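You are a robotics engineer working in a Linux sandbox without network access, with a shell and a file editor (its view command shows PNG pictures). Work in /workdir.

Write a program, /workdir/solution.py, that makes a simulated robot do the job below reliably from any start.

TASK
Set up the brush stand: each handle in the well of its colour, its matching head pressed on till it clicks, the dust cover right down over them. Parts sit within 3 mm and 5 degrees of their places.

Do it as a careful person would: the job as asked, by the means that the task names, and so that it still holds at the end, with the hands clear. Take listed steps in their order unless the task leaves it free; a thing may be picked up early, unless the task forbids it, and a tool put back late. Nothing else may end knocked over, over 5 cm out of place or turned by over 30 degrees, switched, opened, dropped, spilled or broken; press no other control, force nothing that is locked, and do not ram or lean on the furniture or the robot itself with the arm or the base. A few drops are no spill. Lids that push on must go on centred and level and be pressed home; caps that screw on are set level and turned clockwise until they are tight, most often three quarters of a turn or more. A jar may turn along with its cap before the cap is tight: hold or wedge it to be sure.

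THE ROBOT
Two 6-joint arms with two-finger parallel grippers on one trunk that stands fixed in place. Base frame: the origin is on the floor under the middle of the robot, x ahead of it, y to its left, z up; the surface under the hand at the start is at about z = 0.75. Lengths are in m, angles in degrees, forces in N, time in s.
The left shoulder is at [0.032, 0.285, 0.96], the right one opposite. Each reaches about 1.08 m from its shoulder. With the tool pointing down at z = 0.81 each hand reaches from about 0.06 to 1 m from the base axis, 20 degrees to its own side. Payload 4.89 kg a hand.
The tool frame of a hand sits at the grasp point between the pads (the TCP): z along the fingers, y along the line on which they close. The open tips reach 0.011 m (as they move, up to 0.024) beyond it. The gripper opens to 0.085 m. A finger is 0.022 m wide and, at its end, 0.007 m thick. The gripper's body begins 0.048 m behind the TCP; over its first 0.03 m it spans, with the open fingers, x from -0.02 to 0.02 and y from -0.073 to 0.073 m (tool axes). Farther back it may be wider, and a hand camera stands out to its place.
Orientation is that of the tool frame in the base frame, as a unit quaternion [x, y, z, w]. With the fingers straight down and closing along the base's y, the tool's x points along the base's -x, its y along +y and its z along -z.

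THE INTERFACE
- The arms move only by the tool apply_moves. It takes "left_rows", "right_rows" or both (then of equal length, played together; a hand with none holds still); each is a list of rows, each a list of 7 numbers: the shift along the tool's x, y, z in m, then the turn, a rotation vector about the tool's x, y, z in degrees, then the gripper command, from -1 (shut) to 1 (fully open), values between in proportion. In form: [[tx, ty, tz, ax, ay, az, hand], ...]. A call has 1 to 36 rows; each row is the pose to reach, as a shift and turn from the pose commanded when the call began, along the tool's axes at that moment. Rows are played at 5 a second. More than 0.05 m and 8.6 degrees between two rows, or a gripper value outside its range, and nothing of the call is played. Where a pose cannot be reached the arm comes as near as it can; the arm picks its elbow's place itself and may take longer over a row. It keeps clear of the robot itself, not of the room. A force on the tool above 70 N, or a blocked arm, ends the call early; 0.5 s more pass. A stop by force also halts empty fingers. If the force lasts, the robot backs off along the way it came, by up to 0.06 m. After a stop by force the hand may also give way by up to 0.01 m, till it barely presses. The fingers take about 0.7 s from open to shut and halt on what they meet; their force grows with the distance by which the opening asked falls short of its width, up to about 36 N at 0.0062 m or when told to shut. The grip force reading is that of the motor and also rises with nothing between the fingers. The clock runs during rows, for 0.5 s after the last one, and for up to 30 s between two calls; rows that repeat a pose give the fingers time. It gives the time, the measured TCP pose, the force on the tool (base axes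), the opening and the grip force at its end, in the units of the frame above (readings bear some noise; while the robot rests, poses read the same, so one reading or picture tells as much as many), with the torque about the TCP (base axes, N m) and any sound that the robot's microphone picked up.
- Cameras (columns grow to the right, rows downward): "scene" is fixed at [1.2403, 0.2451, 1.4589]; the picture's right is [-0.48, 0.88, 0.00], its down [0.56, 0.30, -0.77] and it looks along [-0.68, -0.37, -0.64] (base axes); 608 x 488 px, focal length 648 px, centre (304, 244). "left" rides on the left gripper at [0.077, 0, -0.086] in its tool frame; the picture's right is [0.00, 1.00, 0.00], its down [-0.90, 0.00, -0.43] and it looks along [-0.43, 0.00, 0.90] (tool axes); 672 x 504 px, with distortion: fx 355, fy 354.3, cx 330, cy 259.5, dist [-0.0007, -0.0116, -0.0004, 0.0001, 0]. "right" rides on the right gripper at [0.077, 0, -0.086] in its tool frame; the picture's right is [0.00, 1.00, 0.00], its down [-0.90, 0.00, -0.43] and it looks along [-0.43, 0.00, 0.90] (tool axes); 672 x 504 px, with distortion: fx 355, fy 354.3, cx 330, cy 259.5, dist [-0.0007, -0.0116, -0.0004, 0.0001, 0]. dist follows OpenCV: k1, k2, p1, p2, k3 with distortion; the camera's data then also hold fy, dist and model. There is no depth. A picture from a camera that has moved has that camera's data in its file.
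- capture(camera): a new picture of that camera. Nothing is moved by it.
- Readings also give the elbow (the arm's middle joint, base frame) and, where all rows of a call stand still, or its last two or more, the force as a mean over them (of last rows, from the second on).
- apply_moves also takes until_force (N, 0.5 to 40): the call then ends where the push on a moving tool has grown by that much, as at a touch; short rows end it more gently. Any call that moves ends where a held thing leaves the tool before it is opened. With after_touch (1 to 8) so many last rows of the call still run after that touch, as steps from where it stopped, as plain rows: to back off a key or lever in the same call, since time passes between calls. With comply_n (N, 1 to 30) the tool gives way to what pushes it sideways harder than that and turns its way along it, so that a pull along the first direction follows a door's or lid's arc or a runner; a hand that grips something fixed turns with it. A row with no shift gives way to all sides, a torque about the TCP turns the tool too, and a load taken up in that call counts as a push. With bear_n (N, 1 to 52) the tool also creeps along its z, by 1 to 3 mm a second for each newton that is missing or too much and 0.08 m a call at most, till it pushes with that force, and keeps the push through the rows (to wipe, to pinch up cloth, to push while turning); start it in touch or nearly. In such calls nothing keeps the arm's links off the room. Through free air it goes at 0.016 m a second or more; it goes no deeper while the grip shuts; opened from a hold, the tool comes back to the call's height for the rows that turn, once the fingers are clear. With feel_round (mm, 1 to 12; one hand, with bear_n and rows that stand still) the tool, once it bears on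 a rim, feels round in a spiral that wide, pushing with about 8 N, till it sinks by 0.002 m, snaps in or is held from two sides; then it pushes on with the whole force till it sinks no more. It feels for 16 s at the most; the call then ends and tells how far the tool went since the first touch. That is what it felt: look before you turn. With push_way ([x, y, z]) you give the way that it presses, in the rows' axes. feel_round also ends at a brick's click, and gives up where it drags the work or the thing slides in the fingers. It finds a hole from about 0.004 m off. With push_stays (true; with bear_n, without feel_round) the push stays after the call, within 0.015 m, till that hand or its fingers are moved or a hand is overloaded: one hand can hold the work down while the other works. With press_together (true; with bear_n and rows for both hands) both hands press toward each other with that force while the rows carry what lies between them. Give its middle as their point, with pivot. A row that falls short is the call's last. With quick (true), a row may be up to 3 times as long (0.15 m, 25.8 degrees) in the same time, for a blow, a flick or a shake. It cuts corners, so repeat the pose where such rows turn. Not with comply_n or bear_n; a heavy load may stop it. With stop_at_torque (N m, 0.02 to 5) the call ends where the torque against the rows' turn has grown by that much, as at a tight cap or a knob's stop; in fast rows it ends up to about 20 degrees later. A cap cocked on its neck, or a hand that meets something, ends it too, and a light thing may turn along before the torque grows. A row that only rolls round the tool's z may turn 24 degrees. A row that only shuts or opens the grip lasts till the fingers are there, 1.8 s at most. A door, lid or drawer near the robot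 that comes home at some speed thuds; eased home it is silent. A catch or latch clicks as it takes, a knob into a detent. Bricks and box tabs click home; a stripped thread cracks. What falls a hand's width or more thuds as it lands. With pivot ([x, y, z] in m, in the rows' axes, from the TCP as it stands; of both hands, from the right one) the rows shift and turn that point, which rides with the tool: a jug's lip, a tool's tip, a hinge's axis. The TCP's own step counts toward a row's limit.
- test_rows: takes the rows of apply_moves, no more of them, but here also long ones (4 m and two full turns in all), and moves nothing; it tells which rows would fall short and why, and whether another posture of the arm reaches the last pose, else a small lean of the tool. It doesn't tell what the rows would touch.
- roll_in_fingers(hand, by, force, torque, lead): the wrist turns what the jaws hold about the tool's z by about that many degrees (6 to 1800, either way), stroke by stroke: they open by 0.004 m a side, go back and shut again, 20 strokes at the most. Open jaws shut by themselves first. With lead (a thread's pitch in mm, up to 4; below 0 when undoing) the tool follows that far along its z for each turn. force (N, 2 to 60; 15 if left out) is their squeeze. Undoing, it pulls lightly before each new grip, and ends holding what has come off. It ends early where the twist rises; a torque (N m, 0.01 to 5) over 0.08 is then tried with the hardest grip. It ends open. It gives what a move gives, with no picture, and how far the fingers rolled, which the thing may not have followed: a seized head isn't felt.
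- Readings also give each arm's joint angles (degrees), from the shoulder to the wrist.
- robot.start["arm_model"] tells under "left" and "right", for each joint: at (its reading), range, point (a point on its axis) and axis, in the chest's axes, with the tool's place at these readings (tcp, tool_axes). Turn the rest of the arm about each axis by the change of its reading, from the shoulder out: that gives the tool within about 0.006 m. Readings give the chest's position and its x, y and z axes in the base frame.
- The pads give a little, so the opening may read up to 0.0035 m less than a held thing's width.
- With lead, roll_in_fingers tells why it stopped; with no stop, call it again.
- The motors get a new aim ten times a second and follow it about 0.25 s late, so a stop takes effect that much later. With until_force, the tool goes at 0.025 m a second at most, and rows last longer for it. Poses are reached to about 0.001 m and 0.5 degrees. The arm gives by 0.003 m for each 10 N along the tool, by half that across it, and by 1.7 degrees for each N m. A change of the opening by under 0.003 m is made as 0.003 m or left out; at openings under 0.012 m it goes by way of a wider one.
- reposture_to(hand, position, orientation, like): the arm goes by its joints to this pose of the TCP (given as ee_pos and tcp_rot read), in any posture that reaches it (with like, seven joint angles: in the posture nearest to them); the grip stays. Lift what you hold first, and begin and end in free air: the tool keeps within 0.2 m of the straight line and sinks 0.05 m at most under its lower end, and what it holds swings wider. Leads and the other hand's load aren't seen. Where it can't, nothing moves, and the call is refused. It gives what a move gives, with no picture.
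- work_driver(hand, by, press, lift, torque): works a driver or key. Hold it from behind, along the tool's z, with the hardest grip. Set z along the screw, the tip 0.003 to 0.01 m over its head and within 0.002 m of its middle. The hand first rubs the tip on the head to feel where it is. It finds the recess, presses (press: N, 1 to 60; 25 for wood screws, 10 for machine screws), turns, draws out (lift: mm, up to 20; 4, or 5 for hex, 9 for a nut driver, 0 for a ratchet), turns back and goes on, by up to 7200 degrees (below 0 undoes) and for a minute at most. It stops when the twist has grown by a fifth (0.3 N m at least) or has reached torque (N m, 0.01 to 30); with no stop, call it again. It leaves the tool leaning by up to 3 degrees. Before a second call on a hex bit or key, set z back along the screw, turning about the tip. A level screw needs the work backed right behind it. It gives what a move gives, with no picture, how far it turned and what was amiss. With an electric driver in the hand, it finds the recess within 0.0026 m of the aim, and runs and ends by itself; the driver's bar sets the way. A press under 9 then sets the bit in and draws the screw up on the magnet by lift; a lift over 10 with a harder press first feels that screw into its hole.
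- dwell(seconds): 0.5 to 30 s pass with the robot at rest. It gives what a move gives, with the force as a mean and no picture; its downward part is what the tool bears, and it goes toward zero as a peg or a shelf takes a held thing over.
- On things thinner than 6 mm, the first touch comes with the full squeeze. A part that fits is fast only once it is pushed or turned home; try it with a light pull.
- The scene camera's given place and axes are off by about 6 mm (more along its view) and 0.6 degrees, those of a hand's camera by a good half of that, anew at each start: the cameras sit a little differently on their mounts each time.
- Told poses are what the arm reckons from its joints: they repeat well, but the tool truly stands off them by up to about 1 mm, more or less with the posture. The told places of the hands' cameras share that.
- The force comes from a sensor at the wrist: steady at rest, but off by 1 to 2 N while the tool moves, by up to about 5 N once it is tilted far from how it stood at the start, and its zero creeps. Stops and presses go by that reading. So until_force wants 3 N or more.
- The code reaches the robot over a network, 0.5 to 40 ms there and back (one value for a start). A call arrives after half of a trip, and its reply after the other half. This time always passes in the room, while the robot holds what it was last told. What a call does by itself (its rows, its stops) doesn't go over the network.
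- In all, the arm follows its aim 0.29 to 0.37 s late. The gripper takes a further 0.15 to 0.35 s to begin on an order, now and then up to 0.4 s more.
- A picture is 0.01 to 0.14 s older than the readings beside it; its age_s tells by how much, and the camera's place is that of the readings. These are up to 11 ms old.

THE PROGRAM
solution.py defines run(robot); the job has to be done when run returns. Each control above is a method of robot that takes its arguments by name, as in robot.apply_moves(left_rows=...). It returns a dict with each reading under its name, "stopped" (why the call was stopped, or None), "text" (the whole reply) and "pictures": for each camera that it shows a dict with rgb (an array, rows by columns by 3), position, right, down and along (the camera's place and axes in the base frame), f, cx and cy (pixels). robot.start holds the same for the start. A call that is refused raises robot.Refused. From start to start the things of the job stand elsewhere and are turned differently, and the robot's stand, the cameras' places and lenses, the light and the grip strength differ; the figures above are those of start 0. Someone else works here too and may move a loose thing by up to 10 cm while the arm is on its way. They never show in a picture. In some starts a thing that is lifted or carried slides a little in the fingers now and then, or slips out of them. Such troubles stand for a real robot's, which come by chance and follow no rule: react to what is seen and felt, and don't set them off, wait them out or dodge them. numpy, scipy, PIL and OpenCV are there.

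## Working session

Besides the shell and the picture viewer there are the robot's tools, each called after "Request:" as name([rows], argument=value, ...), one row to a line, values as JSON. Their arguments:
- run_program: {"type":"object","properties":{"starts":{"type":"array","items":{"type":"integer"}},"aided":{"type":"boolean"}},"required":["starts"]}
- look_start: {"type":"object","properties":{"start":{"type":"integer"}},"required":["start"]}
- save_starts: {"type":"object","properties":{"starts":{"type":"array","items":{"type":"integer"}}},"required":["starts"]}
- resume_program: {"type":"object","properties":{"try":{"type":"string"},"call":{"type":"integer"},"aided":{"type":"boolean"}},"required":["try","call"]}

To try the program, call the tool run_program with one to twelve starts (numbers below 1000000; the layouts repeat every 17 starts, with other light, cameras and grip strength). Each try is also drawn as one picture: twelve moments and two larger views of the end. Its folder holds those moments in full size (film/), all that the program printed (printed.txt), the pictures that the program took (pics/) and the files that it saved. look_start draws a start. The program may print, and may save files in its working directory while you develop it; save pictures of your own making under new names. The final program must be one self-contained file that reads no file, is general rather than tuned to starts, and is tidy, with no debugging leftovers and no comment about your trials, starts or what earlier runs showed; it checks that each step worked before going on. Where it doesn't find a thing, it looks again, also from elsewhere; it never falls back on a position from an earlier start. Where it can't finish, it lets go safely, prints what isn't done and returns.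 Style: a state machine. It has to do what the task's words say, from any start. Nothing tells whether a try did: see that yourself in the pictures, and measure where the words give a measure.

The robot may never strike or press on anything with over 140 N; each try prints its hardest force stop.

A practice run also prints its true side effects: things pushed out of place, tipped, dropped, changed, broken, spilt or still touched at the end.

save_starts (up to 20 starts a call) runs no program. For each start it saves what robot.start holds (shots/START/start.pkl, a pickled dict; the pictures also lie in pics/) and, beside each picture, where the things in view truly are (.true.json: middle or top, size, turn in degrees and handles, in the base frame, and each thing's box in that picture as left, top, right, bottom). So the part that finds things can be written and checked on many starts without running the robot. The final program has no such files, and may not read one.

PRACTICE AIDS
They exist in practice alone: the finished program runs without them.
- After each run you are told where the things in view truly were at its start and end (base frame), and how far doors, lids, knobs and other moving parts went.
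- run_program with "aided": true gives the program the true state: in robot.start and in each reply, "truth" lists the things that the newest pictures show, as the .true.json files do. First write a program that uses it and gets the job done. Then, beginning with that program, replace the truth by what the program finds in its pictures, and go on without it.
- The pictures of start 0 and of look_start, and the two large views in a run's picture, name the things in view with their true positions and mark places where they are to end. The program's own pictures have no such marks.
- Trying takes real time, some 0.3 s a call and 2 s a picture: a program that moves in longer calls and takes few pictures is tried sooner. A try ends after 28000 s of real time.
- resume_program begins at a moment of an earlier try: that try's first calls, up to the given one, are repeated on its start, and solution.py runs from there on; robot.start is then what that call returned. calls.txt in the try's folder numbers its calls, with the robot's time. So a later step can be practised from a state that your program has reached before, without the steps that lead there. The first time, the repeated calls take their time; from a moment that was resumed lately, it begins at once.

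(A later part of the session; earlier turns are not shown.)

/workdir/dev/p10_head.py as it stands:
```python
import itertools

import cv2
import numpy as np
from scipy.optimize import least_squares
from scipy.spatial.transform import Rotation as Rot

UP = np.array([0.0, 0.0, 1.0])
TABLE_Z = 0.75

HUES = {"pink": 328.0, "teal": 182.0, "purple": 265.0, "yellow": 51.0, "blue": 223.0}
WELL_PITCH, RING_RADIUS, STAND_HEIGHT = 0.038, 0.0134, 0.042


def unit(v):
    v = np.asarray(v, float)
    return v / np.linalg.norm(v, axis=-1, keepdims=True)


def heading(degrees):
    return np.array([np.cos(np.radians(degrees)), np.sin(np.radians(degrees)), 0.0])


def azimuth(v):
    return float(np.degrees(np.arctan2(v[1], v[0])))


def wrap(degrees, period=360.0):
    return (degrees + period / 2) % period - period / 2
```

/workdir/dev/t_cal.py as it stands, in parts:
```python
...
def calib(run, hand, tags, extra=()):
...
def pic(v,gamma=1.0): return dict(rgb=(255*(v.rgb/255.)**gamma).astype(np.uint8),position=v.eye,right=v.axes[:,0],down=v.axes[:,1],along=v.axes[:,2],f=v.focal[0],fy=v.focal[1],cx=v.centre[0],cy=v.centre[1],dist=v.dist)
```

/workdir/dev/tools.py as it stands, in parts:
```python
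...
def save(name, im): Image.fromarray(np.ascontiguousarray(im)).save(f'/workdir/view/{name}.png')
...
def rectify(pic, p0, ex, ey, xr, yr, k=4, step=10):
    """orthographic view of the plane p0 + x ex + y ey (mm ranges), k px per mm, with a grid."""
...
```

Request:
resume_program(try="005_start0", call=71, aided=true)

```text
start 0: the program ran to its end; ended at 197 s after 67 calls; force stops 0; side effects: bs blue head is still touched; picture: runs/007_start0/film.png
truly, at the start (base frame, m): brush stand middle [0.846, -0.128, 0.771], turned -91.0 degrees; brush handle middle [0.733, 0.1, 0.801], turned 98.0 degrees; brush handle middle [0.715, 0.224, 0.801], turned 98.0 degrees; brush handle middle [0.739, 0.058, 0.801], turned 98.0 degrees; brush handle middle [0.727, 0.141, 0.801], turned 98.0 degrees; brush handle middle [0.721, 0.183, 0.801], turned 98.0 degrees; dust cover middle [0.816, 0.154, 0.843], turned 98.0 degrees; powder brush head middle [0.717, -0.306, 0.788], turned 102.0 degrees; blusher brush head middle [0.743, -0.43, 0.785], turned 102.0 degrees; contour brush head middle [0.726, -0.348, 0.782], turned 102.0 degrees; blending brush head middle [0.708, -0.265, 0.781], turned 102.0 degrees; shader brush head middle [0.734, -0.389, 0.778], turned 102.0 degrees; brush head board middle [0.726, -0.348, 0.758], turned -78.0 degrees; handle board middle [0.777, 0.148, 0.765], turned -82.0 degrees; brush pot middle [0.965, -0.275, 0.798], turned -90.0 degrees
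truly, at the end (base frame, m): brush stand middle [0.846, -0.128, 0.771], turned -91.0 degrees; brush handle middle [0.848, -0.052, 0.805], turned 90.0 degrees; brush handle middle [0.715, 0.224, 0.801], turned 98.0 degrees; brush handle middle [0.739, 0.058, 0.801], turned 98.0 degrees; brush handle middle [0.727, 0.141, 0.801], turned 98.0 degrees; brush handle middle [0.845, -0.204, 0.81], turned 89.0 degrees; dust cover middle [0.816, 0.154, 0.843], turned 98.0 degrees; blusher brush head middle [0.743, -0.43, 0.785], turned 102.0 degrees; contour brush head middle [0.726, -0.348, 0.782], turned 102.0 degrees; shader brush head middle [0.845, -0.204, 0.865], turned 89.0 degrees; brush pot middle [0.965, -0.275, 0.798], turned -90.0 degrees; brush head board middle [0.726, -0.348, 0.758], turned -78.0 degrees; swatch tile middle [0.995, -0.08, 0.757], turned -86.0 degrees; vanity tray middle [0.995, -0.08, 0.761], turned -90.0 degrees; lipstick middle [1.065, -0.265, 0.782], turned -73.0 degrees; nail polish cap middle [1.135, -0.26, 0.79], turned -70.0 degrees
.3] [ 0.1 -0.1  0.1] F [-1.1, 0.6, 2.2] M [-0.08, -0.27, -0.14] w 0.014 ff 35.6 
press r t=179.1 at [ 830.6 -203.6  869.1] err [-1.   0.6 -8.5] [ 0.1 -0.2  0.1] F [-0.9, 0.6, 3.5] M [-0.08, -0.28, -0.14] w 0.014 ff 35.4 
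press r t=180.2 at [ 830.5 -203.6  868.8] err [-1.1  0.6 -8.8] [ 0.1 -0.3  0.1] F [-1.0, 0.5, 5.1] M [-0.06, -0.29, -0.11] w 0.014 ff 35.9 
press r t=181.2 at [ 830.7 -203.8  868.6] err [-0.9  0.4 -9. ] [ 0.1 -0.5  0.1] F [-1.1, 0.7, 6.6] M [-0.08, -0.35, -0.14] w 0.014 ff 35.5 
press r t=182.2 at [ 831.6 -203.6  868.3] err [ 0.   0.6 -9.3] [ 0.1 -0.5  0.1] F [-1.3, 0.7, 7.1] M [-0.08, -0.38, -0.15] w 0.014 ff 35.3 
press r t=183.3 at [ 831.5 -203.1  867.3] err [ -0.1   1.1 -10.3] [ 0.1 -0.5  0.1] F [-1.2, 0.9, 7.9] M [-0.1, -0.33, -0.16] w 0.014 ff 35.9 
press r t=184.3 at [ 831.4 -203.   867. ] err [ -0.2   1.2 -10.6] [ 0.1 -0.6  0.1] F [-1.1, 0.6, 9.0] M [-0.07, -0.33, -0.13] w 0.014 ff 35.1 
press r t=185.3 at [ 831.8 -203.6  866.4] err [  0.2   0.6 -11.2] [ 0.2 -0.6 -0. ] F [-1.1, 1.0, 10.3] M [-0.11, -0.37, -0.18] w 0.014 ff 35.8 
press r t=186.4 at [ 831.7 -203.4  866.2] err [  0.1   0.8 -11.4] [ 0.2 -0.6 -0. ] F [-1.2, 1.0, 10.9] M [-0.1, -0.39, -0.18] w 0.014 ff 36.3 
press r t=187.4 at [ 831.5 -203.5  862.6] err [ -0.1   0.7 -15. ] [ 0.1 -0.4  0.1] F [-1.0, 0.9, 6.6] M [-0.12, -0.3, -0.18] w 0.014 ff 36.0 ['heard: snap']
press r t=188.4 at [ 831.3 -203.4  862.6] err [ -0.3   0.8 -15. ] [ 0.1 -0.5  0.1] F [-1.0, 0.9, 7.9] M [-0.11, -0.33, -0.18] w 0.014 ff 36.2 
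press r t=189.5 at [ 831.1 -203.3  862.5] err [ -0.5   0.9 -15.1] [ 0.1 -0.6  0.1] F [-1.2, 0.9, 9.7] M [-0.11, -0.36, -0.18] w 0.014 ff 35.4 
press r t=190.5 at [ 831.3 -203.9  862.4] err [ -0.3   0.3 -15.2] [ 0.2 -0.6 -0. ] F [-1.4, 1.0, 11.5] M [-0.09, -0.35, -0.16] w 0.014 ff 35.9 
press r t=191.5 at [ 831.1 -203.7  862.3] err [ -0.5   0.5 -15.3] [ 0.2 -0.8 -0. ] F [-1.4, 0.8, 13.5] M [-0.1, -0.36, -0.17] w 0.014 ff 35.3 
pull r t=193.0 at [ 831.5 -203.2  862.5] err [ -0.1   1.  -15.1] [ 0.1 -0.5  0.1] F [-1.8, 0.3, 8.4] M [-0.11, -0.28, -0.15] w 0.014 ff 35.8 
pull r t=194.4 at [ 831.3 -203.7  862.7] err [ -0.3   0.5 -14.9] [ 0.  -0.1  0. ] F [-1.2, 0.8, 3.1] M [-0.11, -0.28, -0.18] w 0.014 ff 35.5 
pull r t=195.9 at [ 831.  -203.8  864.3] err [ -0.6   0.4 -13.3] [0. 0. 0.] F [-1.3, 0.9, -0.4] M [-0.1, -0.19, -0.19] w 0.014 ff 35.0 
pull r t=197.3 at [ 831.1 -203.6  867.4] err [ -0.5   0.6 -10.2] [0. 0. 0.] F [-1.2, 0.6, -0.7] M [-0.08, -0.24, -0.16] w 0.014 ff 36.2
```

```bash
cd /workdir; cat runs/007*/printed.txt | grep -vE "^(left|right|chest|time_s|r t=)" | sed 's/ M \[[^]]*\]//' | cut -c1-200
```

```text
[ 0.   0.1 -2. ] [ 0.   0.2 -8.1] [-1.0, 0.5, 1.0]
[-0.3  0.1 -1.8] [-0.2 -0.1 -8.1] [-1.2, 0.2, 0.8]
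[ 2.2  0.  -2.2] [ 2.2  0.3 -5.8] [-1.2, 0.6, 0.6]
[ 1.3 -0.1 -1.6] [ 1.2 -0.1 -5.9] [-1.0, 0.6, 0.4]
[ 0.2  0.3 -2. ] [-0.1  0.5 -8.3] [-0.9, 0.6, 1.2]
[-1.8  0.7 -2.1] [-1.7  0.5 -8.2] [-0.9, 0.9, 1.1]
[-1.3 -0.5 -1.4] [-1.  -0.2 -8.2] [-1.0, 0.9, 1.0]
[ 0.4  0.5 -2. ] [ 0.2  0.6 -8.4] [-1.1, 0.9, 0.7]
[-0.3  1.1 -1.6] [ 0.2  1.8 -8.3] [-1.3, 0.8, 1.3]
[ 0.4 -0.6 -2.2] [ 0.5 -0.6 -8.5] [-0.8, 1.0, 0.8]
[-0.4 -1.9 -1.7] [-0.4 -1.9 -8.2] [-1.2, 0.7, 0.7]
[-0.6  0.5 -1.5] [-0.7  0.5 -8.3] [-0.9, 0.7, 0.8]
press r t=178.1 at [ 830.7 -203.7  869.3] err [-0.9  0.5 -8.3] [ 0.1 -0.1  0.1] F [-1.1, 0.6, 2.2] w 0.014 ff 35.6 
press r t=179.1 at [ 830.6 -203.6  869.1] err [-1.   0.6 -8.5] [ 0.1 -0.2  0.1] F [-0.9, 0.6, 3.5] w 0.014 ff 35.4 
press r t=180.2 at [ 830.5 -203.6  868.8] err [-1.1  0.6 -8.8] [ 0.1 -0.3  0.1] F [-1.0, 0.5, 5.1] w 0.014 ff 35.9 
press r t=181.2 at [ 830.7 -203.8  868.6] err [-0.9  0.4 -9. ] [ 0.1 -0.5  0.1] F [-1.1, 0.7, 6.6] w 0.014 ff 35.5 
press r t=182.2 at [ 831.6 -203.6  868.3] err [ 0.   0.6 -9.3] [ 0.1 -0.5  0.1] F [-1.3, 0.7, 7.1] w 0.014 ff 35.3 
press r t=183.3 at [ 831.5 -203.1  867.3] err [ -0.1   1.1 -10.3] [ 0.1 -0.5  0.1] F [-1.2, 0.9, 7.9] w 0.014 ff 35.9 
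press r t=184.3 at [ 831.4 -203.   867. ] err [ -0.2   1.2 -10.6] [ 0.1 -0.6  0.1] F [-1.1, 0.6, 9.0] w 0.014 ff 35.1 
press r t=185.3 at [ 831.8 -203.6  866.4] err [  0.2   0.6 -11.2] [ 0.2 -0.6 -0. ] F [-1.1, 1.0, 10.3] w 0.014 ff 35.8 
press r t=186.4 at [ 831.7 -203.4  866.2] err [  0.1   0.8 -11.4] [ 0.2 -0.6 -0. ] F [-1.2, 1.0, 10.9] w 0.014 ff 36.3 
press r t=187.4 at [ 831.5 -203.5  862.6] err [ -0.1   0.7 -15. ] [ 0.1 -0.4  0.1] F [-1.0, 0.9, 6.6] w 0.014 ff 36.0 ['heard: snap']
press r t=188.4 at [ 831.3 -203.4  862.6] err [ -0.3   0.8 -15. ] [ 0.1 -0.5  0.1] F [-1.0, 0.9, 7.9] w 0.014 ff 36.2 
press r t=189.5 at [ 831.1 -203.3  862.5] err [ -0.5   0.9 -15.1] [ 0.1 -0.6  0.1] F [-1.2, 0.9, 9.7] w 0.014 ff 35.4 
press r t=190.5 at [ 831.3 -203.9  862.4] err [ -0.3   0.3 -15.2] [ 0.2 -0.6 -0. ] F [-1.4, 1.0, 11.5] w 0.014 ff 35.9 
press r t=191.5 at [ 831.1 -203.7  862.3] err [ -0.5   0.5 -15.3] [ 0.2 -0.8 -0. ] F [-1.4, 0.8, 13.5] w 0.014 ff 35.3 
pull r t=193.0 at [ 831.5 -203.2  862.5] err [ -0.1   1.  -15.1] [ 0.1 -0.5  0.1] F [-1.8, 0.3, 8.4] w 0.014 ff 35.8 
pull r t=194.4 at [ 831.3 -203.7  862.7] err [ -0.3   0.5 -14.9] [ 0.  -0.1  0. ] F [-1.2, 0.8, 3.1] w 0.014 ff 35.5 
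pull r t=195.9 at [ 831.  -203.8  864.3] err [ -0.6   0.4 -13.3] [0. 0. 0.] F [-1.3, 0.9, -0.4] w 0.014 ff 35.0 
pull r t=197.3 at [ 831.1 -203.6  867.4] err [ -0.5   0.6 -10.2] [0. 0. 0.] F [-1.2, 0.6, -0.7] w 0.014 ff 36.2 
```

```bash
cd /workdir/dev
python3 - <<'E'
from t_cal import *
V,c,e,by=calib('005_start0','right',['stand_a','stand_b','stand_c','stand_d'],['prehead_blue','prehead_pink','headplaced_pink','abovespigot_blue','abovewell_blue'])
hb=by['contour brush head'][0]; e2=heading(hb['yaw'])
a=rectify(pic(V['prehead_blue'],0.6),[*hb['centre'][:2],0.758],e2,-UP,(-110,20),(-65,5),7,5)
b=rectify(pic(V['prehead_pink'],0.6),[*hb['centre'][:2],0.758],e2,-UP,(-20,110),(-65,5),7,5)
d=rectify(pic(V['abovespigot_blue'],0.6),c+e*0.076,np.array([0,1.,0]),-UP,(-20,20),(-75,-35),12,5)
f=rectify(pic(V['abovewell_blue'],0.6),c+e*0.076,np.array([0,1.,0]),-UP,(-20,20),(-25,15),12,5)
V2,c,e,by=calib('004_start11','right',['stand_a','stand_b','stand_c','stand_d'],['surveyR'])
g=rectify(pic(V2['surveyR'],0.7),[0,0,0.75],np.array([0,1.,0]),np.array([1.,0,0]),(-700,160),(640,1120),1,50)
low=np.hstack([d,f,g]); top=np.hstack([a,b]); print(low.shape,top.shape)
save('a',np.vstack([top,low]))
E
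```

```text
(480, 1820, 3) (490, 1820, 3)
```

View /workdir/view/a.png

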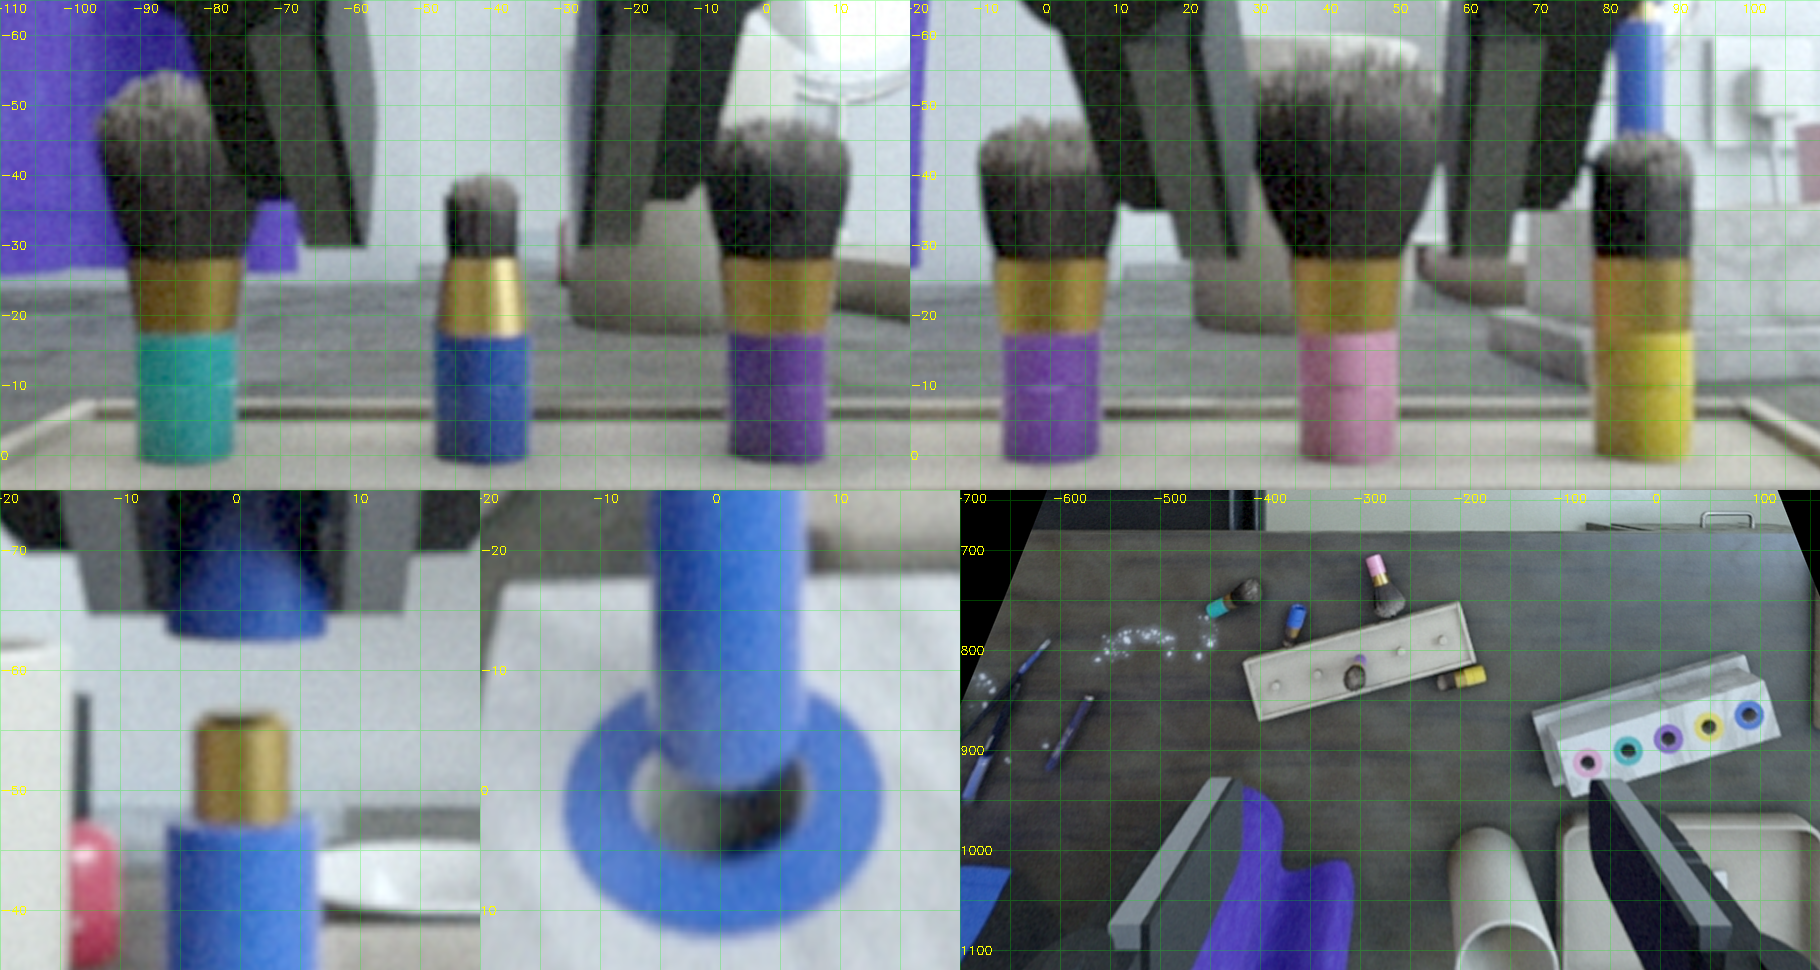

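```bash
cd /workdir; ls; ls dev runs
```

```text
all_truth.txt
alltruth.py
dev
pics
runs
shots
solution.py
start0
view
dev:
base.py
collect.py
colours.py
exp1.py
exp2.py
explore1.py
kin_test.py
p10_head.py
p30_vision.py
t_cal.py
tools.py

runs:
002_start1
004_start0
004_start11
004_start16
004_start2
004_start6
004_start8
005_start0
006_start0
007_start0
```

```bash
cd /workdir; cat dev/base.py; cat dev/p10_head.py dev/p30_vision.py; cat dev/t_cal.py; cat dev/tools.py
```

```text
import pickle, time, os
import numpy as np
from scipy.spatial.transform import Rotation as Rot

def tool_R(yaw=0.0, pitch=0.0):
    cy, sy, cp, sp = np.cos(np.radians(yaw)), np.sin(np.radians(yaw)), np.cos(np.radians(pitch)), np.sin(np.radians(pitch))
    return np.array([[-cy * cp, -sy, cy * sp], [-sy * cp, cy, sy * sp], [-sp, 0, -cp]])

def ik(h, p, R):
    m = np.array([1, 1 if h == 'right' else -1, 1.0])
    x, z = R[:, 0] * m, R[:, 2] * m
    d = np.asarray(p) * m - 0.242 * z - [0.06, -0.42, 0.96]
    q1 = np.arctan2(d[1], d[0]) - np.arcsin(0.134 / np.hypot(d[0], d[1]))
    e, n = np.array([np.cos(q1), np.sin(q1), 0]), np.array([-np.sin(q1), np.cos(q1), 0])
    q6 = np.arccos(z @ n); b = np.arctan2(z @ e, -z[2]); u = e * np.cos(b) + [0, 0, np.sin(b)]
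    r, hh = d @ e - 0.1 * np.cos(b), d[2] - 0.1 * np.sin(b)
    c = (r * r + hh * hh - 0.425 ** 2 - 0.392 ** 2) / (2 * 0.425 * 0.392)
    if abs(c) > 1: return None
    q4 = np.arccos(c); q2 = np.arctan2(r, hh) - np.arctan2(0.392 * np.sin(q4), 0.425 + 0.392 * c)
    return np.degrees([q1, q2, 0, q4, q2 + q4 + b, q6, np.arctan2(-x @ np.cross(z, u), -x @ u)])

def ok(h, p, R):
    q = ik(h, p, R)
    return q is not None and q[3] > 20 and abs(q[6]) < 170

class Rig:
    def __init__(s, robot, quiet=False):
        s.r = robot; s.last = robot.start; s.grip = {'left': 1.0, 'right': 1.0}; s.n = 0; s.quiet = quiet
    def pose(s, h):
        return np.array(s.last[h + '_ee_pos'], float), Rot.from_quat(s.last[h + '_tcp_rot']).as_matrix()
    def rows(s, h, p, R, grip, step=0.04, ang=8.0):
        p0, R0 = s.pose(h)
        d = R0.T @ (np.array(p) - p0); w = Rot.from_matrix(R0.T @ R).as_rotvec(degrees=True)
        n = int(max(1, np.ceil(np.linalg.norm(d) / step), np.ceil(np.linalg.norm(w) / ang)))
        return [[*map(float, d * k / n), *map(float, w * k / n), float(grip)] for k in range(1, n + 1)]
    def move(s, h, p=None, R=None, width=None, step=0.04, ang=8.0, hold=2, **kw):
        if p is None: p = s.pose(h)[0]
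        if R is None: R = s.pose(h)[1]
        if width is not None: s.grip[h] = 2 * width / 0.085 - 1
        rows = s.rows(h, p, R, s.grip[h], step, ang)
        rows += [rows[-1]] * hold
        s.last = s.r.apply_moves(**{h + '_rows': rows}, **kw)
        if not s.quiet or s.last['stopped']: s.show(h, p, R)
        return s.last
    def show(s, h, p=None, R=None, tag=''):
        pm, Rm = s.pose(h)
        if p is None: p, R = pm, Rm
        err = (pm - p) * 1000; ae = Rot.from_matrix(Rm @ R.T).as_rotvec(degrees=True); L = s.last
        extra = [l for l in L['text'].split('\n') if not l.startswith(('left', 'right', 'chest', 'time_s'))]
        print(f"{tag}{h[0]} t={L['time_s']} at {np.round(pm*1000,1)} err {np.round(err,1)} {np.round(ae,1)} F {L[h+'_force']} M {L[h+'_moment']} w {L[h+'_gripper_width']} ff {L[h+'_finger_force']}", extra or '')
    def snap(s, cam, tag=''):
        o = s.r.capture(camera=cam)
        rec = dict(o); rec['tag'] = tag; rec['cam'] = cam
        for k, v in s.last.items():
            if k not in rec: rec[k] = v
        pickle.dump(rec, open(f'shot_{s.n:03d}_{cam}_{tag}.pkl', 'wb')); s.n += 1
        return rec
def cam_at(target, dist, R, up=0.0):
    """TCP place such that the hand camera sees target from dist, 'up' degrees above the picture's middle."""
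    a = np.radians(25.5 - up)
    along = R @ np.array([-np.sin(a), 0, np.cos(a)])
    return np.array(target) - dist * along - R @ np.array([0.077, 0, -0.086])
import itertools

import cv2
import numpy as np
from scipy.optimize import least_squares
from scipy.spatial.transform import Rotation as Rot

UP = np.array([0.0, 0.0, 1.0])
TABLE_Z = 0.75

HUES = {"pink": 328.0, "teal": 182.0, "purple": 265.0, "yellow": 51.0, "blue": 223.0}
WELL_PITCH, RING_RADIUS, STAND_HEIGHT = 0.038, 0.0134, 0.042


def unit(v):
    v = np.asarray(v, float)
    return v / np.linalg.norm(v, axis=-1, keepdims=True)


def heading(degrees):
    return np.array([np.cos(np.radians(degrees)), np.sin(np.radians(degrees)), 0.0])


def azimuth(v):
    return float(np.degrees(np.arctan2(v[1], v[0])))


def wrap(degrees, period=360.0):
    return (degrees + period / 2) % period - period / 2
class Camera:
    """A hand camera: its mount in the tool frame and its white balance."""

    def __init__(self, picture, position, rotation):
        axes = np.stack([picture["right"], picture["down"], picture["along"]], axis=1)
        self.told_place = rotation.T @ (picture["position"] - position)
        self.told_axes = rotation.T @ axes
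        self.correction = np.zeros(6)
        self.gain = np.ones(3, np.float32)

    def mount(self):
        turn = Rot.from_rotvec(self.correction[3:]).as_matrix()
        return self.told_place + self.correction[:3], turn @ self.told_axes


class View:
    """A picture together with the tool pose that it was taken from."""

    def __init__(self, picture, camera, position, rotation):
        self.camera, self.position, self.rotation = camera, position, rotation
        self.rgb = picture["rgb"]
        self.focal = np.array([picture["f"], picture.get("fy", picture["f"])], float)
        self.centre = np.array([picture["cx"], picture["cy"]], float)
        self.dist = np.array(picture.get("dist", np.zeros(5)), float)
        self.size = np.array(self.rgb.shape[1::-1])
        self.maps = {}
        self.place_camera()

    def place_camera(self):
        place, axes = self.camera.mount()
        self.eye, self.axes = self.position + self.rotation @ place, self.rotation @ axes

    def project(self, points):
        local = (np.asarray(points, float) - self.eye) @ self.axes
        depth = np.maximum(local[..., 2], 1e-3)
        x, y = np.clip(local[..., 0] / depth, -2, 2), np.clip(local[..., 1] / depth, -2, 2)
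        k1, k2, p1, p2, k3 = self.dist
        r2 = x * x + y * y
        radial = 1 + r2 * (k1 + r2 * (k2 + r2 * k3))
        bent = np.stack([x * radial + 2 * p1 * x * y + p2 * (r2 + 2 * x * x),
                         y * radial + p1 * (r2 + 2 * y * y) + 2 * p2 * x * y], axis=-1)
        return bent * self.focal + self.centre

    def rays(self, pixels):
        bent = (np.asarray(pixels, float).reshape(-1, 1, 2) - self.centre) / self.focal
        flat = cv2.undistortPoints(bent, np.eye(3), self.dist).reshape(-1, 2)
        return unit(np.column_stack([flat, np.ones(len(flat))]) @ self.axes.T)

    def at_height(self, pixels, z):
        rays = self.rays(pixels)
        return self.eye + rays * ((z - self.eye[2]) / np.minimum(rays[:, 2], -1e-3))[:, None]

    def hsv(self):
        if "hsv" not in self.maps:
            smooth = cv2.GaussianBlur(self.rgb.astype(np.float32) * self.camera.gain / 255, (0, 0), 0.7)
            self.maps["hsv"] = cv2.cvtColor(smooth, cv2.COLOR_RGB2HSV)
        return self.maps["hsv"]

    def strength(self, colour):
        """How strongly each pixel shows the colour: its chroma, gated by hue."""
        if colour not in self.maps:
            hue, sat, val = cv2.split(self.hsv())
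            width = {"yellow": 9.0, "pink": 28.0}.get(colour, 18.0)
            off = wrap(hue - HUES[colour])
            self.maps[colour] = (sat * val * np.exp(-(off / width) ** 4)).astype(np.float32)
        return self.maps[colour]

    def mask(self, colour):
        hue, sat, val = cv2.split(self.hsv())
        least = 0.17 if colour == "pink" else 0.35
        return (self.strength(colour) > 0.5 * sat * val) & (sat > least) & (sat * val > 0.06)


def sample(image, pixels):
    pixels = np.asarray(pixels, np.float32)
    flat = pixels.reshape(-1, 1, 2)
    out = cv2.remap(image, flat[..., 0], flat[..., 1], cv2.INTER_LINEAR, borderMode=cv2.BORDER_CONSTANT)
    return out.reshape(pixels.shape[:-1] + image.shape[2:])


def find_edges(image, pixels, normals, reach):
    """Along each outward normal, the offset of the steepest fall of the image and that fall."""
    steps = np.arange(-reach - 1.5, reach + 1.51, 0.5)
    profile = sample(image, pixels[:, None] + normals[:, None] * steps[:, None])
    fall = profile[:, :-4] - profile[:, 4:]
    best = np.clip(np.argmax(fall[:, 1:-1], axis=1) + 1, 1, fall.shape[1] - 2)
    rows = np.arange(len(best))
    a, b, c = fall[rows, best - 1], fall[rows, best], fall[rows, best + 1]
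    peak = (b >= a) & (b >= c)
    shift = np.clip(0.5 * (a - c) / np.minimum(a - 2 * b + c, -1e-6), -0.5, 0.5)
    return steps[best + 2] + 0.5 * shift, np.where(peak, b, 0.0)
import sys
from tools import *
exec(open('p10_head.py').read()); exec(open('p30_vision.py').read())
def views(run, hand, tags):
    out=[]; cam=None
    for t in tags:
        fs=glob.glob(f'/workdir/runs/{run}/shot*_{hand}_{t}.pkl')
        if not fs: continue
        o=pickle.load(open(fs[0],'rb')); p=o['pictures'][hand]; P=np.array(o[hand+'_ee_pos']); R=Rot.from_quat(o[hand+'_tcp_rot']).as_matrix()
        cam=cam or Camera(p,P,R); v=View(p,cam,P,R); v.tag=t; out.append(v)
    return out
ORDER=['blue','yellow','purple','teal','pink']
ang=np.linspace(0,2*np.pi,32,endpoint=False); circ=np.stack([np.cos(ang),np.sin(ang),0*ang],1)
def ring_centres(v,c,e):
    out={}
    for k,col in enumerate(ORDER):
        P=c+e*0.038*(2-k); r=0.0135
        n,lab,st,cen=cv2.connectedComponentsWithStats(v.mask(col).astype(np.uint8))
        d=np.linalg.norm(cen-v.project(P),axis=1)+1e3*(st[:,4]<40); i=d.argmin()
        if d[i]>25: continue
        P=v.at_height(cen[i],c[2])[0]
        for it in range(4):
            px=v.project(P+circ*r); t=v.project(P+(circ+np.cross([0,0,1],circ)*1e-3)*r)-px; nn=unit(np.stack([t[:,1],-t[:,0]],1)); nn*=np.sign(((px-v.project(P))*nn).sum(1))[:,None]
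            off,f=find_edges(v.strength(col),px,nn,3); good=f>0.4*np.percentile(f,80)
            q=px+nn*off[:,None]
            s=least_squares(lambda x:((v.project(np.array([x[0],x[1],c[2]])+circ*x[2])-q)*nn).sum(1)[good],[P[0],P[1],r],loss='soft_l1',f_scale=0.3)
            P=np.array([*s.x[:2],c[2]]); r=s.x[2]
        if good.sum()>26 and np.sqrt(np.mean(s.fun**2))<0.35: out[k]=(v.project(P),r,np.sqrt(np.mean(s.fun**2)))
    return out
if __name__=='__main__':
  for r in [0,2,6,8,11,16]:
    run=f'004_start{r}'; T=pickle.load(open(f'/workdir/runs/{run}/truth.pkl','rb')); s=[t for t in T if t['name']=='brush stand'][0]
    c=np.array(s['centre'])+[0,0,0.021]; e=heading(s['yaw'])
    V=views(run,'right',['surveyR','stand_a','stand_b','stand_c','stand_d','stand_e']); cam=V[0].camera
    obs=[ring_centres(v,c,e) for v in V]
    def res(x,prior=True):
        cam.correction=x[:6]; out=[]
        for v,o in zip(V,obs):
            v.place_camera()
            for k,(px,_,_) in o.items(): out+=list(v.project(x[6:9]+heading(x[9])*x[10]*(2-k))-px)
        return np.r_[out,x[:3]/0.004*0.3,x[3:6]/0.008*0.3] if prior else np.array(out)
    sol=least_squares(res,np.r_[np.zeros(6),c,s['yaw'],0.036]); x=sol.x
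    sd=np.sqrt(np.diag(np.linalg.inv(sol.jac.T@sol.jac)))*0.3
    print(r,[len(o) for o in obs],'mount',np.round(x[:3]*1e3,2),np.round(np.degrees(x[3:6]),2),'sd',np.round(sd[:3]*1e3,2),'stand err',np.round((x[6:9]-c)*1e3,2),'yaw',round(x[9]-s['yaw'],2),'pitch',round(x[10]*1e3,3),'rms',res(x,False).std().round(2))
    obs=[ring_centres(v,x[6:9],e) for v in V]
    print('    per view mm',[list(np.round(np.mean([v.at_height(px,x[8])[0]-(x[6:9]+heading(x[9])*x[10]*(2-k)) for k,(px,_,_) in o.items()],0)[:2]*1e3,2).tolist()) for v,o in zip(V,obs) if o],'r',np.mean([a[1] for o in obs for a in o.values()]).round(5))
def calib(run, hand, tags, extra=()):
    T=pickle.load(open(f'/workdir/runs/{run}/truth.pkl','rb')); s=[t for t in T if t['name']=='brush stand'][0]
    c=np.array(s['centre'])+[0,0,0.021]; e=heading(s['yaw'])
    V=views(run,hand,list(tags)+list(extra)); cam=V[0].camera; W=[v for v in V if v.tag in tags]
    obs=[ring_centres(v,c,e) for v in W]
    def res(x):
        cam.correction=x[:6]; out=[]
        for v,o in zip(W,obs):
            v.place_camera()
            for k,(px,_,_) in o.items(): out+=list(v.project(x[6:9]+heading(x[9])*0.038*(2-k))-px)
        return np.r_[out,x[:3]/0.004*0.3,x[3:6]/0.008*0.3,(x[6:9]-c)/0.0005*0.3]
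    x=least_squares(res,np.r_[np.zeros(6),c,s['yaw']]).x; res(x)
    for v in V: v.place_camera()
    by={}
    for t in T: by.setdefault(t['name'],[]).append(t)
    return {v.tag:v for v in V},x[6:9],heading(x[9]),by
def pic(v,gamma=1.0): return dict(rgb=(255*(v.rgb/255.)**gamma).astype(np.uint8),position=v.eye,right=v.axes[:,0],down=v.axes[:,1],along=v.axes[:,2],f=v.focal[0],fy=v.focal[1],cx=v.centre[0],cy=v.centre[1],dist=v.dist)
import pickle, glob, numpy as np, cv2
from PIL import Image
def load(run, pat):
    f = sorted(glob.glob(f'/workdir/runs/{run}*/shot_*{pat}.pkl'))[0]
    o = pickle.load(open(f, 'rb')); return o, o['pictures'][o['cam']]
def save(name, im): Image.fromarray(np.ascontiguousarray(im)).save(f'/workdir/view/{name}.png')
def grid(ims, cols):
    h = max(i.shape[0] for i in ims); w = max(i.shape[1] for i in ims)
    rows = (len(ims) + cols - 1) // cols
    out = np.zeros((rows * h, cols * w, 3), np.uint8)
    for k, i in enumerate(ims): out[k // cols * h:k // cols * h + i.shape[0], k % cols * w:k % cols * w + i.shape[1]] = i
    return out
def zoom(im, x0, y0, x1, y1, k=3):
    return cv2.resize(im[y0:y1, x0:x1], None, fx=k, fy=k, interpolation=cv2.INTER_CUBIC)
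def proj(pic, P):
    P = np.asarray(P, float); d = P - pic['position']
    z = d @ pic['along']; x = d @ pic['right'] / z; y = d @ pic['down'] / z
    k1, k2, p1, p2, k3 = pic.get('dist', np.zeros(5)); r2 = x * x + y * y; s = 1 + r2 * (k1 + r2 * (k2 + r2 * k3))
    xd = x * s + 2 * p1 * x * y + p2 * (r2 + 2 * x * x); yd = y * s + p1 * (r2 + 2 * y * y) + 2 * p2 * x * y
    return np.stack([pic['f'] * xd + pic['cx'], pic.get('fy', pic['f']) * yd + pic['cy']], -1)
def ray(pic, uv):
    uv = np.asarray(uv, float).reshape(-1, 1, 2)
    K = np.array([[pic['f'], 0, pic['cx']], [0, pic.get('fy', pic['f']), pic['cy']], [0, 0, 1]])
    n = cv2.undistortPoints(uv, K, np.array(pic.get('dist', np.zeros(5)), float)).reshape(-1, 2)
    d = n[:, :1] * pic['right'] + n[:, 1:] * pic['down'] + pic['along']
    return d / np.linalg.norm(d, axis=1, keepdims=True)
def on_plane(pic, uv, p0, n):
    d = ray(pic, uv); t = (np.asarray(p0) - pic['position']) @ n / (d @ n)
    return pic['position'] + d * t[:, None]
from scipy.spatial.transform import Rotation as Rot
np.set_printoptions(suppress=True, linewidth=200)
def rectify(pic, p0, ex, ey, xr, yr, k=4, step=10):
    """orthographic view of the plane p0 + x ex + y ey (mm ranges), k px per mm, with a grid."""
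    xs = np.arange(xr[0], xr[1], 1 / k); ys = np.arange(yr[0], yr[1], 1 / k)
    X, Y = np.meshgrid(xs, ys)
    uv = proj(pic, np.asarray(p0) + (X[..., None] * ex + Y[..., None] * ey) / 1000).astype(np.float32)
    im = cv2.remap(pic['rgb'], uv[..., 0], uv[..., 1], cv2.INTER_CUBIC)
    ov = im.copy()
    for x in range(int(np.ceil(xr[0] / step)) * step, int(xr[1]), step):
        c = int((x - xr[0]) * k); cv2.line(ov, (c, 0), (c, len(ys)), (0, 255, 0), 1)
    for y in range(int(np.ceil(yr[0] / step)) * step, int(yr[1]), step):
        c = int((y - yr[0]) * k); cv2.line(ov, (0, c), (len(xs), c), (0, 255, 0), 1)
    im = cv2.addWeighted(im, 0.75, ov, 0.25, 0)
    for x in range(int(np.ceil(xr[0] / step / 2)) * step * 2, int(xr[1]), step * 2): cv2.putText(im, str(x), (int((x - xr[0]) * k) - 8, 12), 0, 0.4, (255, 255, 0), 1)
    for y in range(int(np.ceil(yr[0] / step / 2)) * step * 2, int(yr[1]), step * 2): cv2.putText(im, str(y), (0, int((y - yr[0]) * k) + 4), 0, 0.4, (255, 255, 0), 1)
    return im
```

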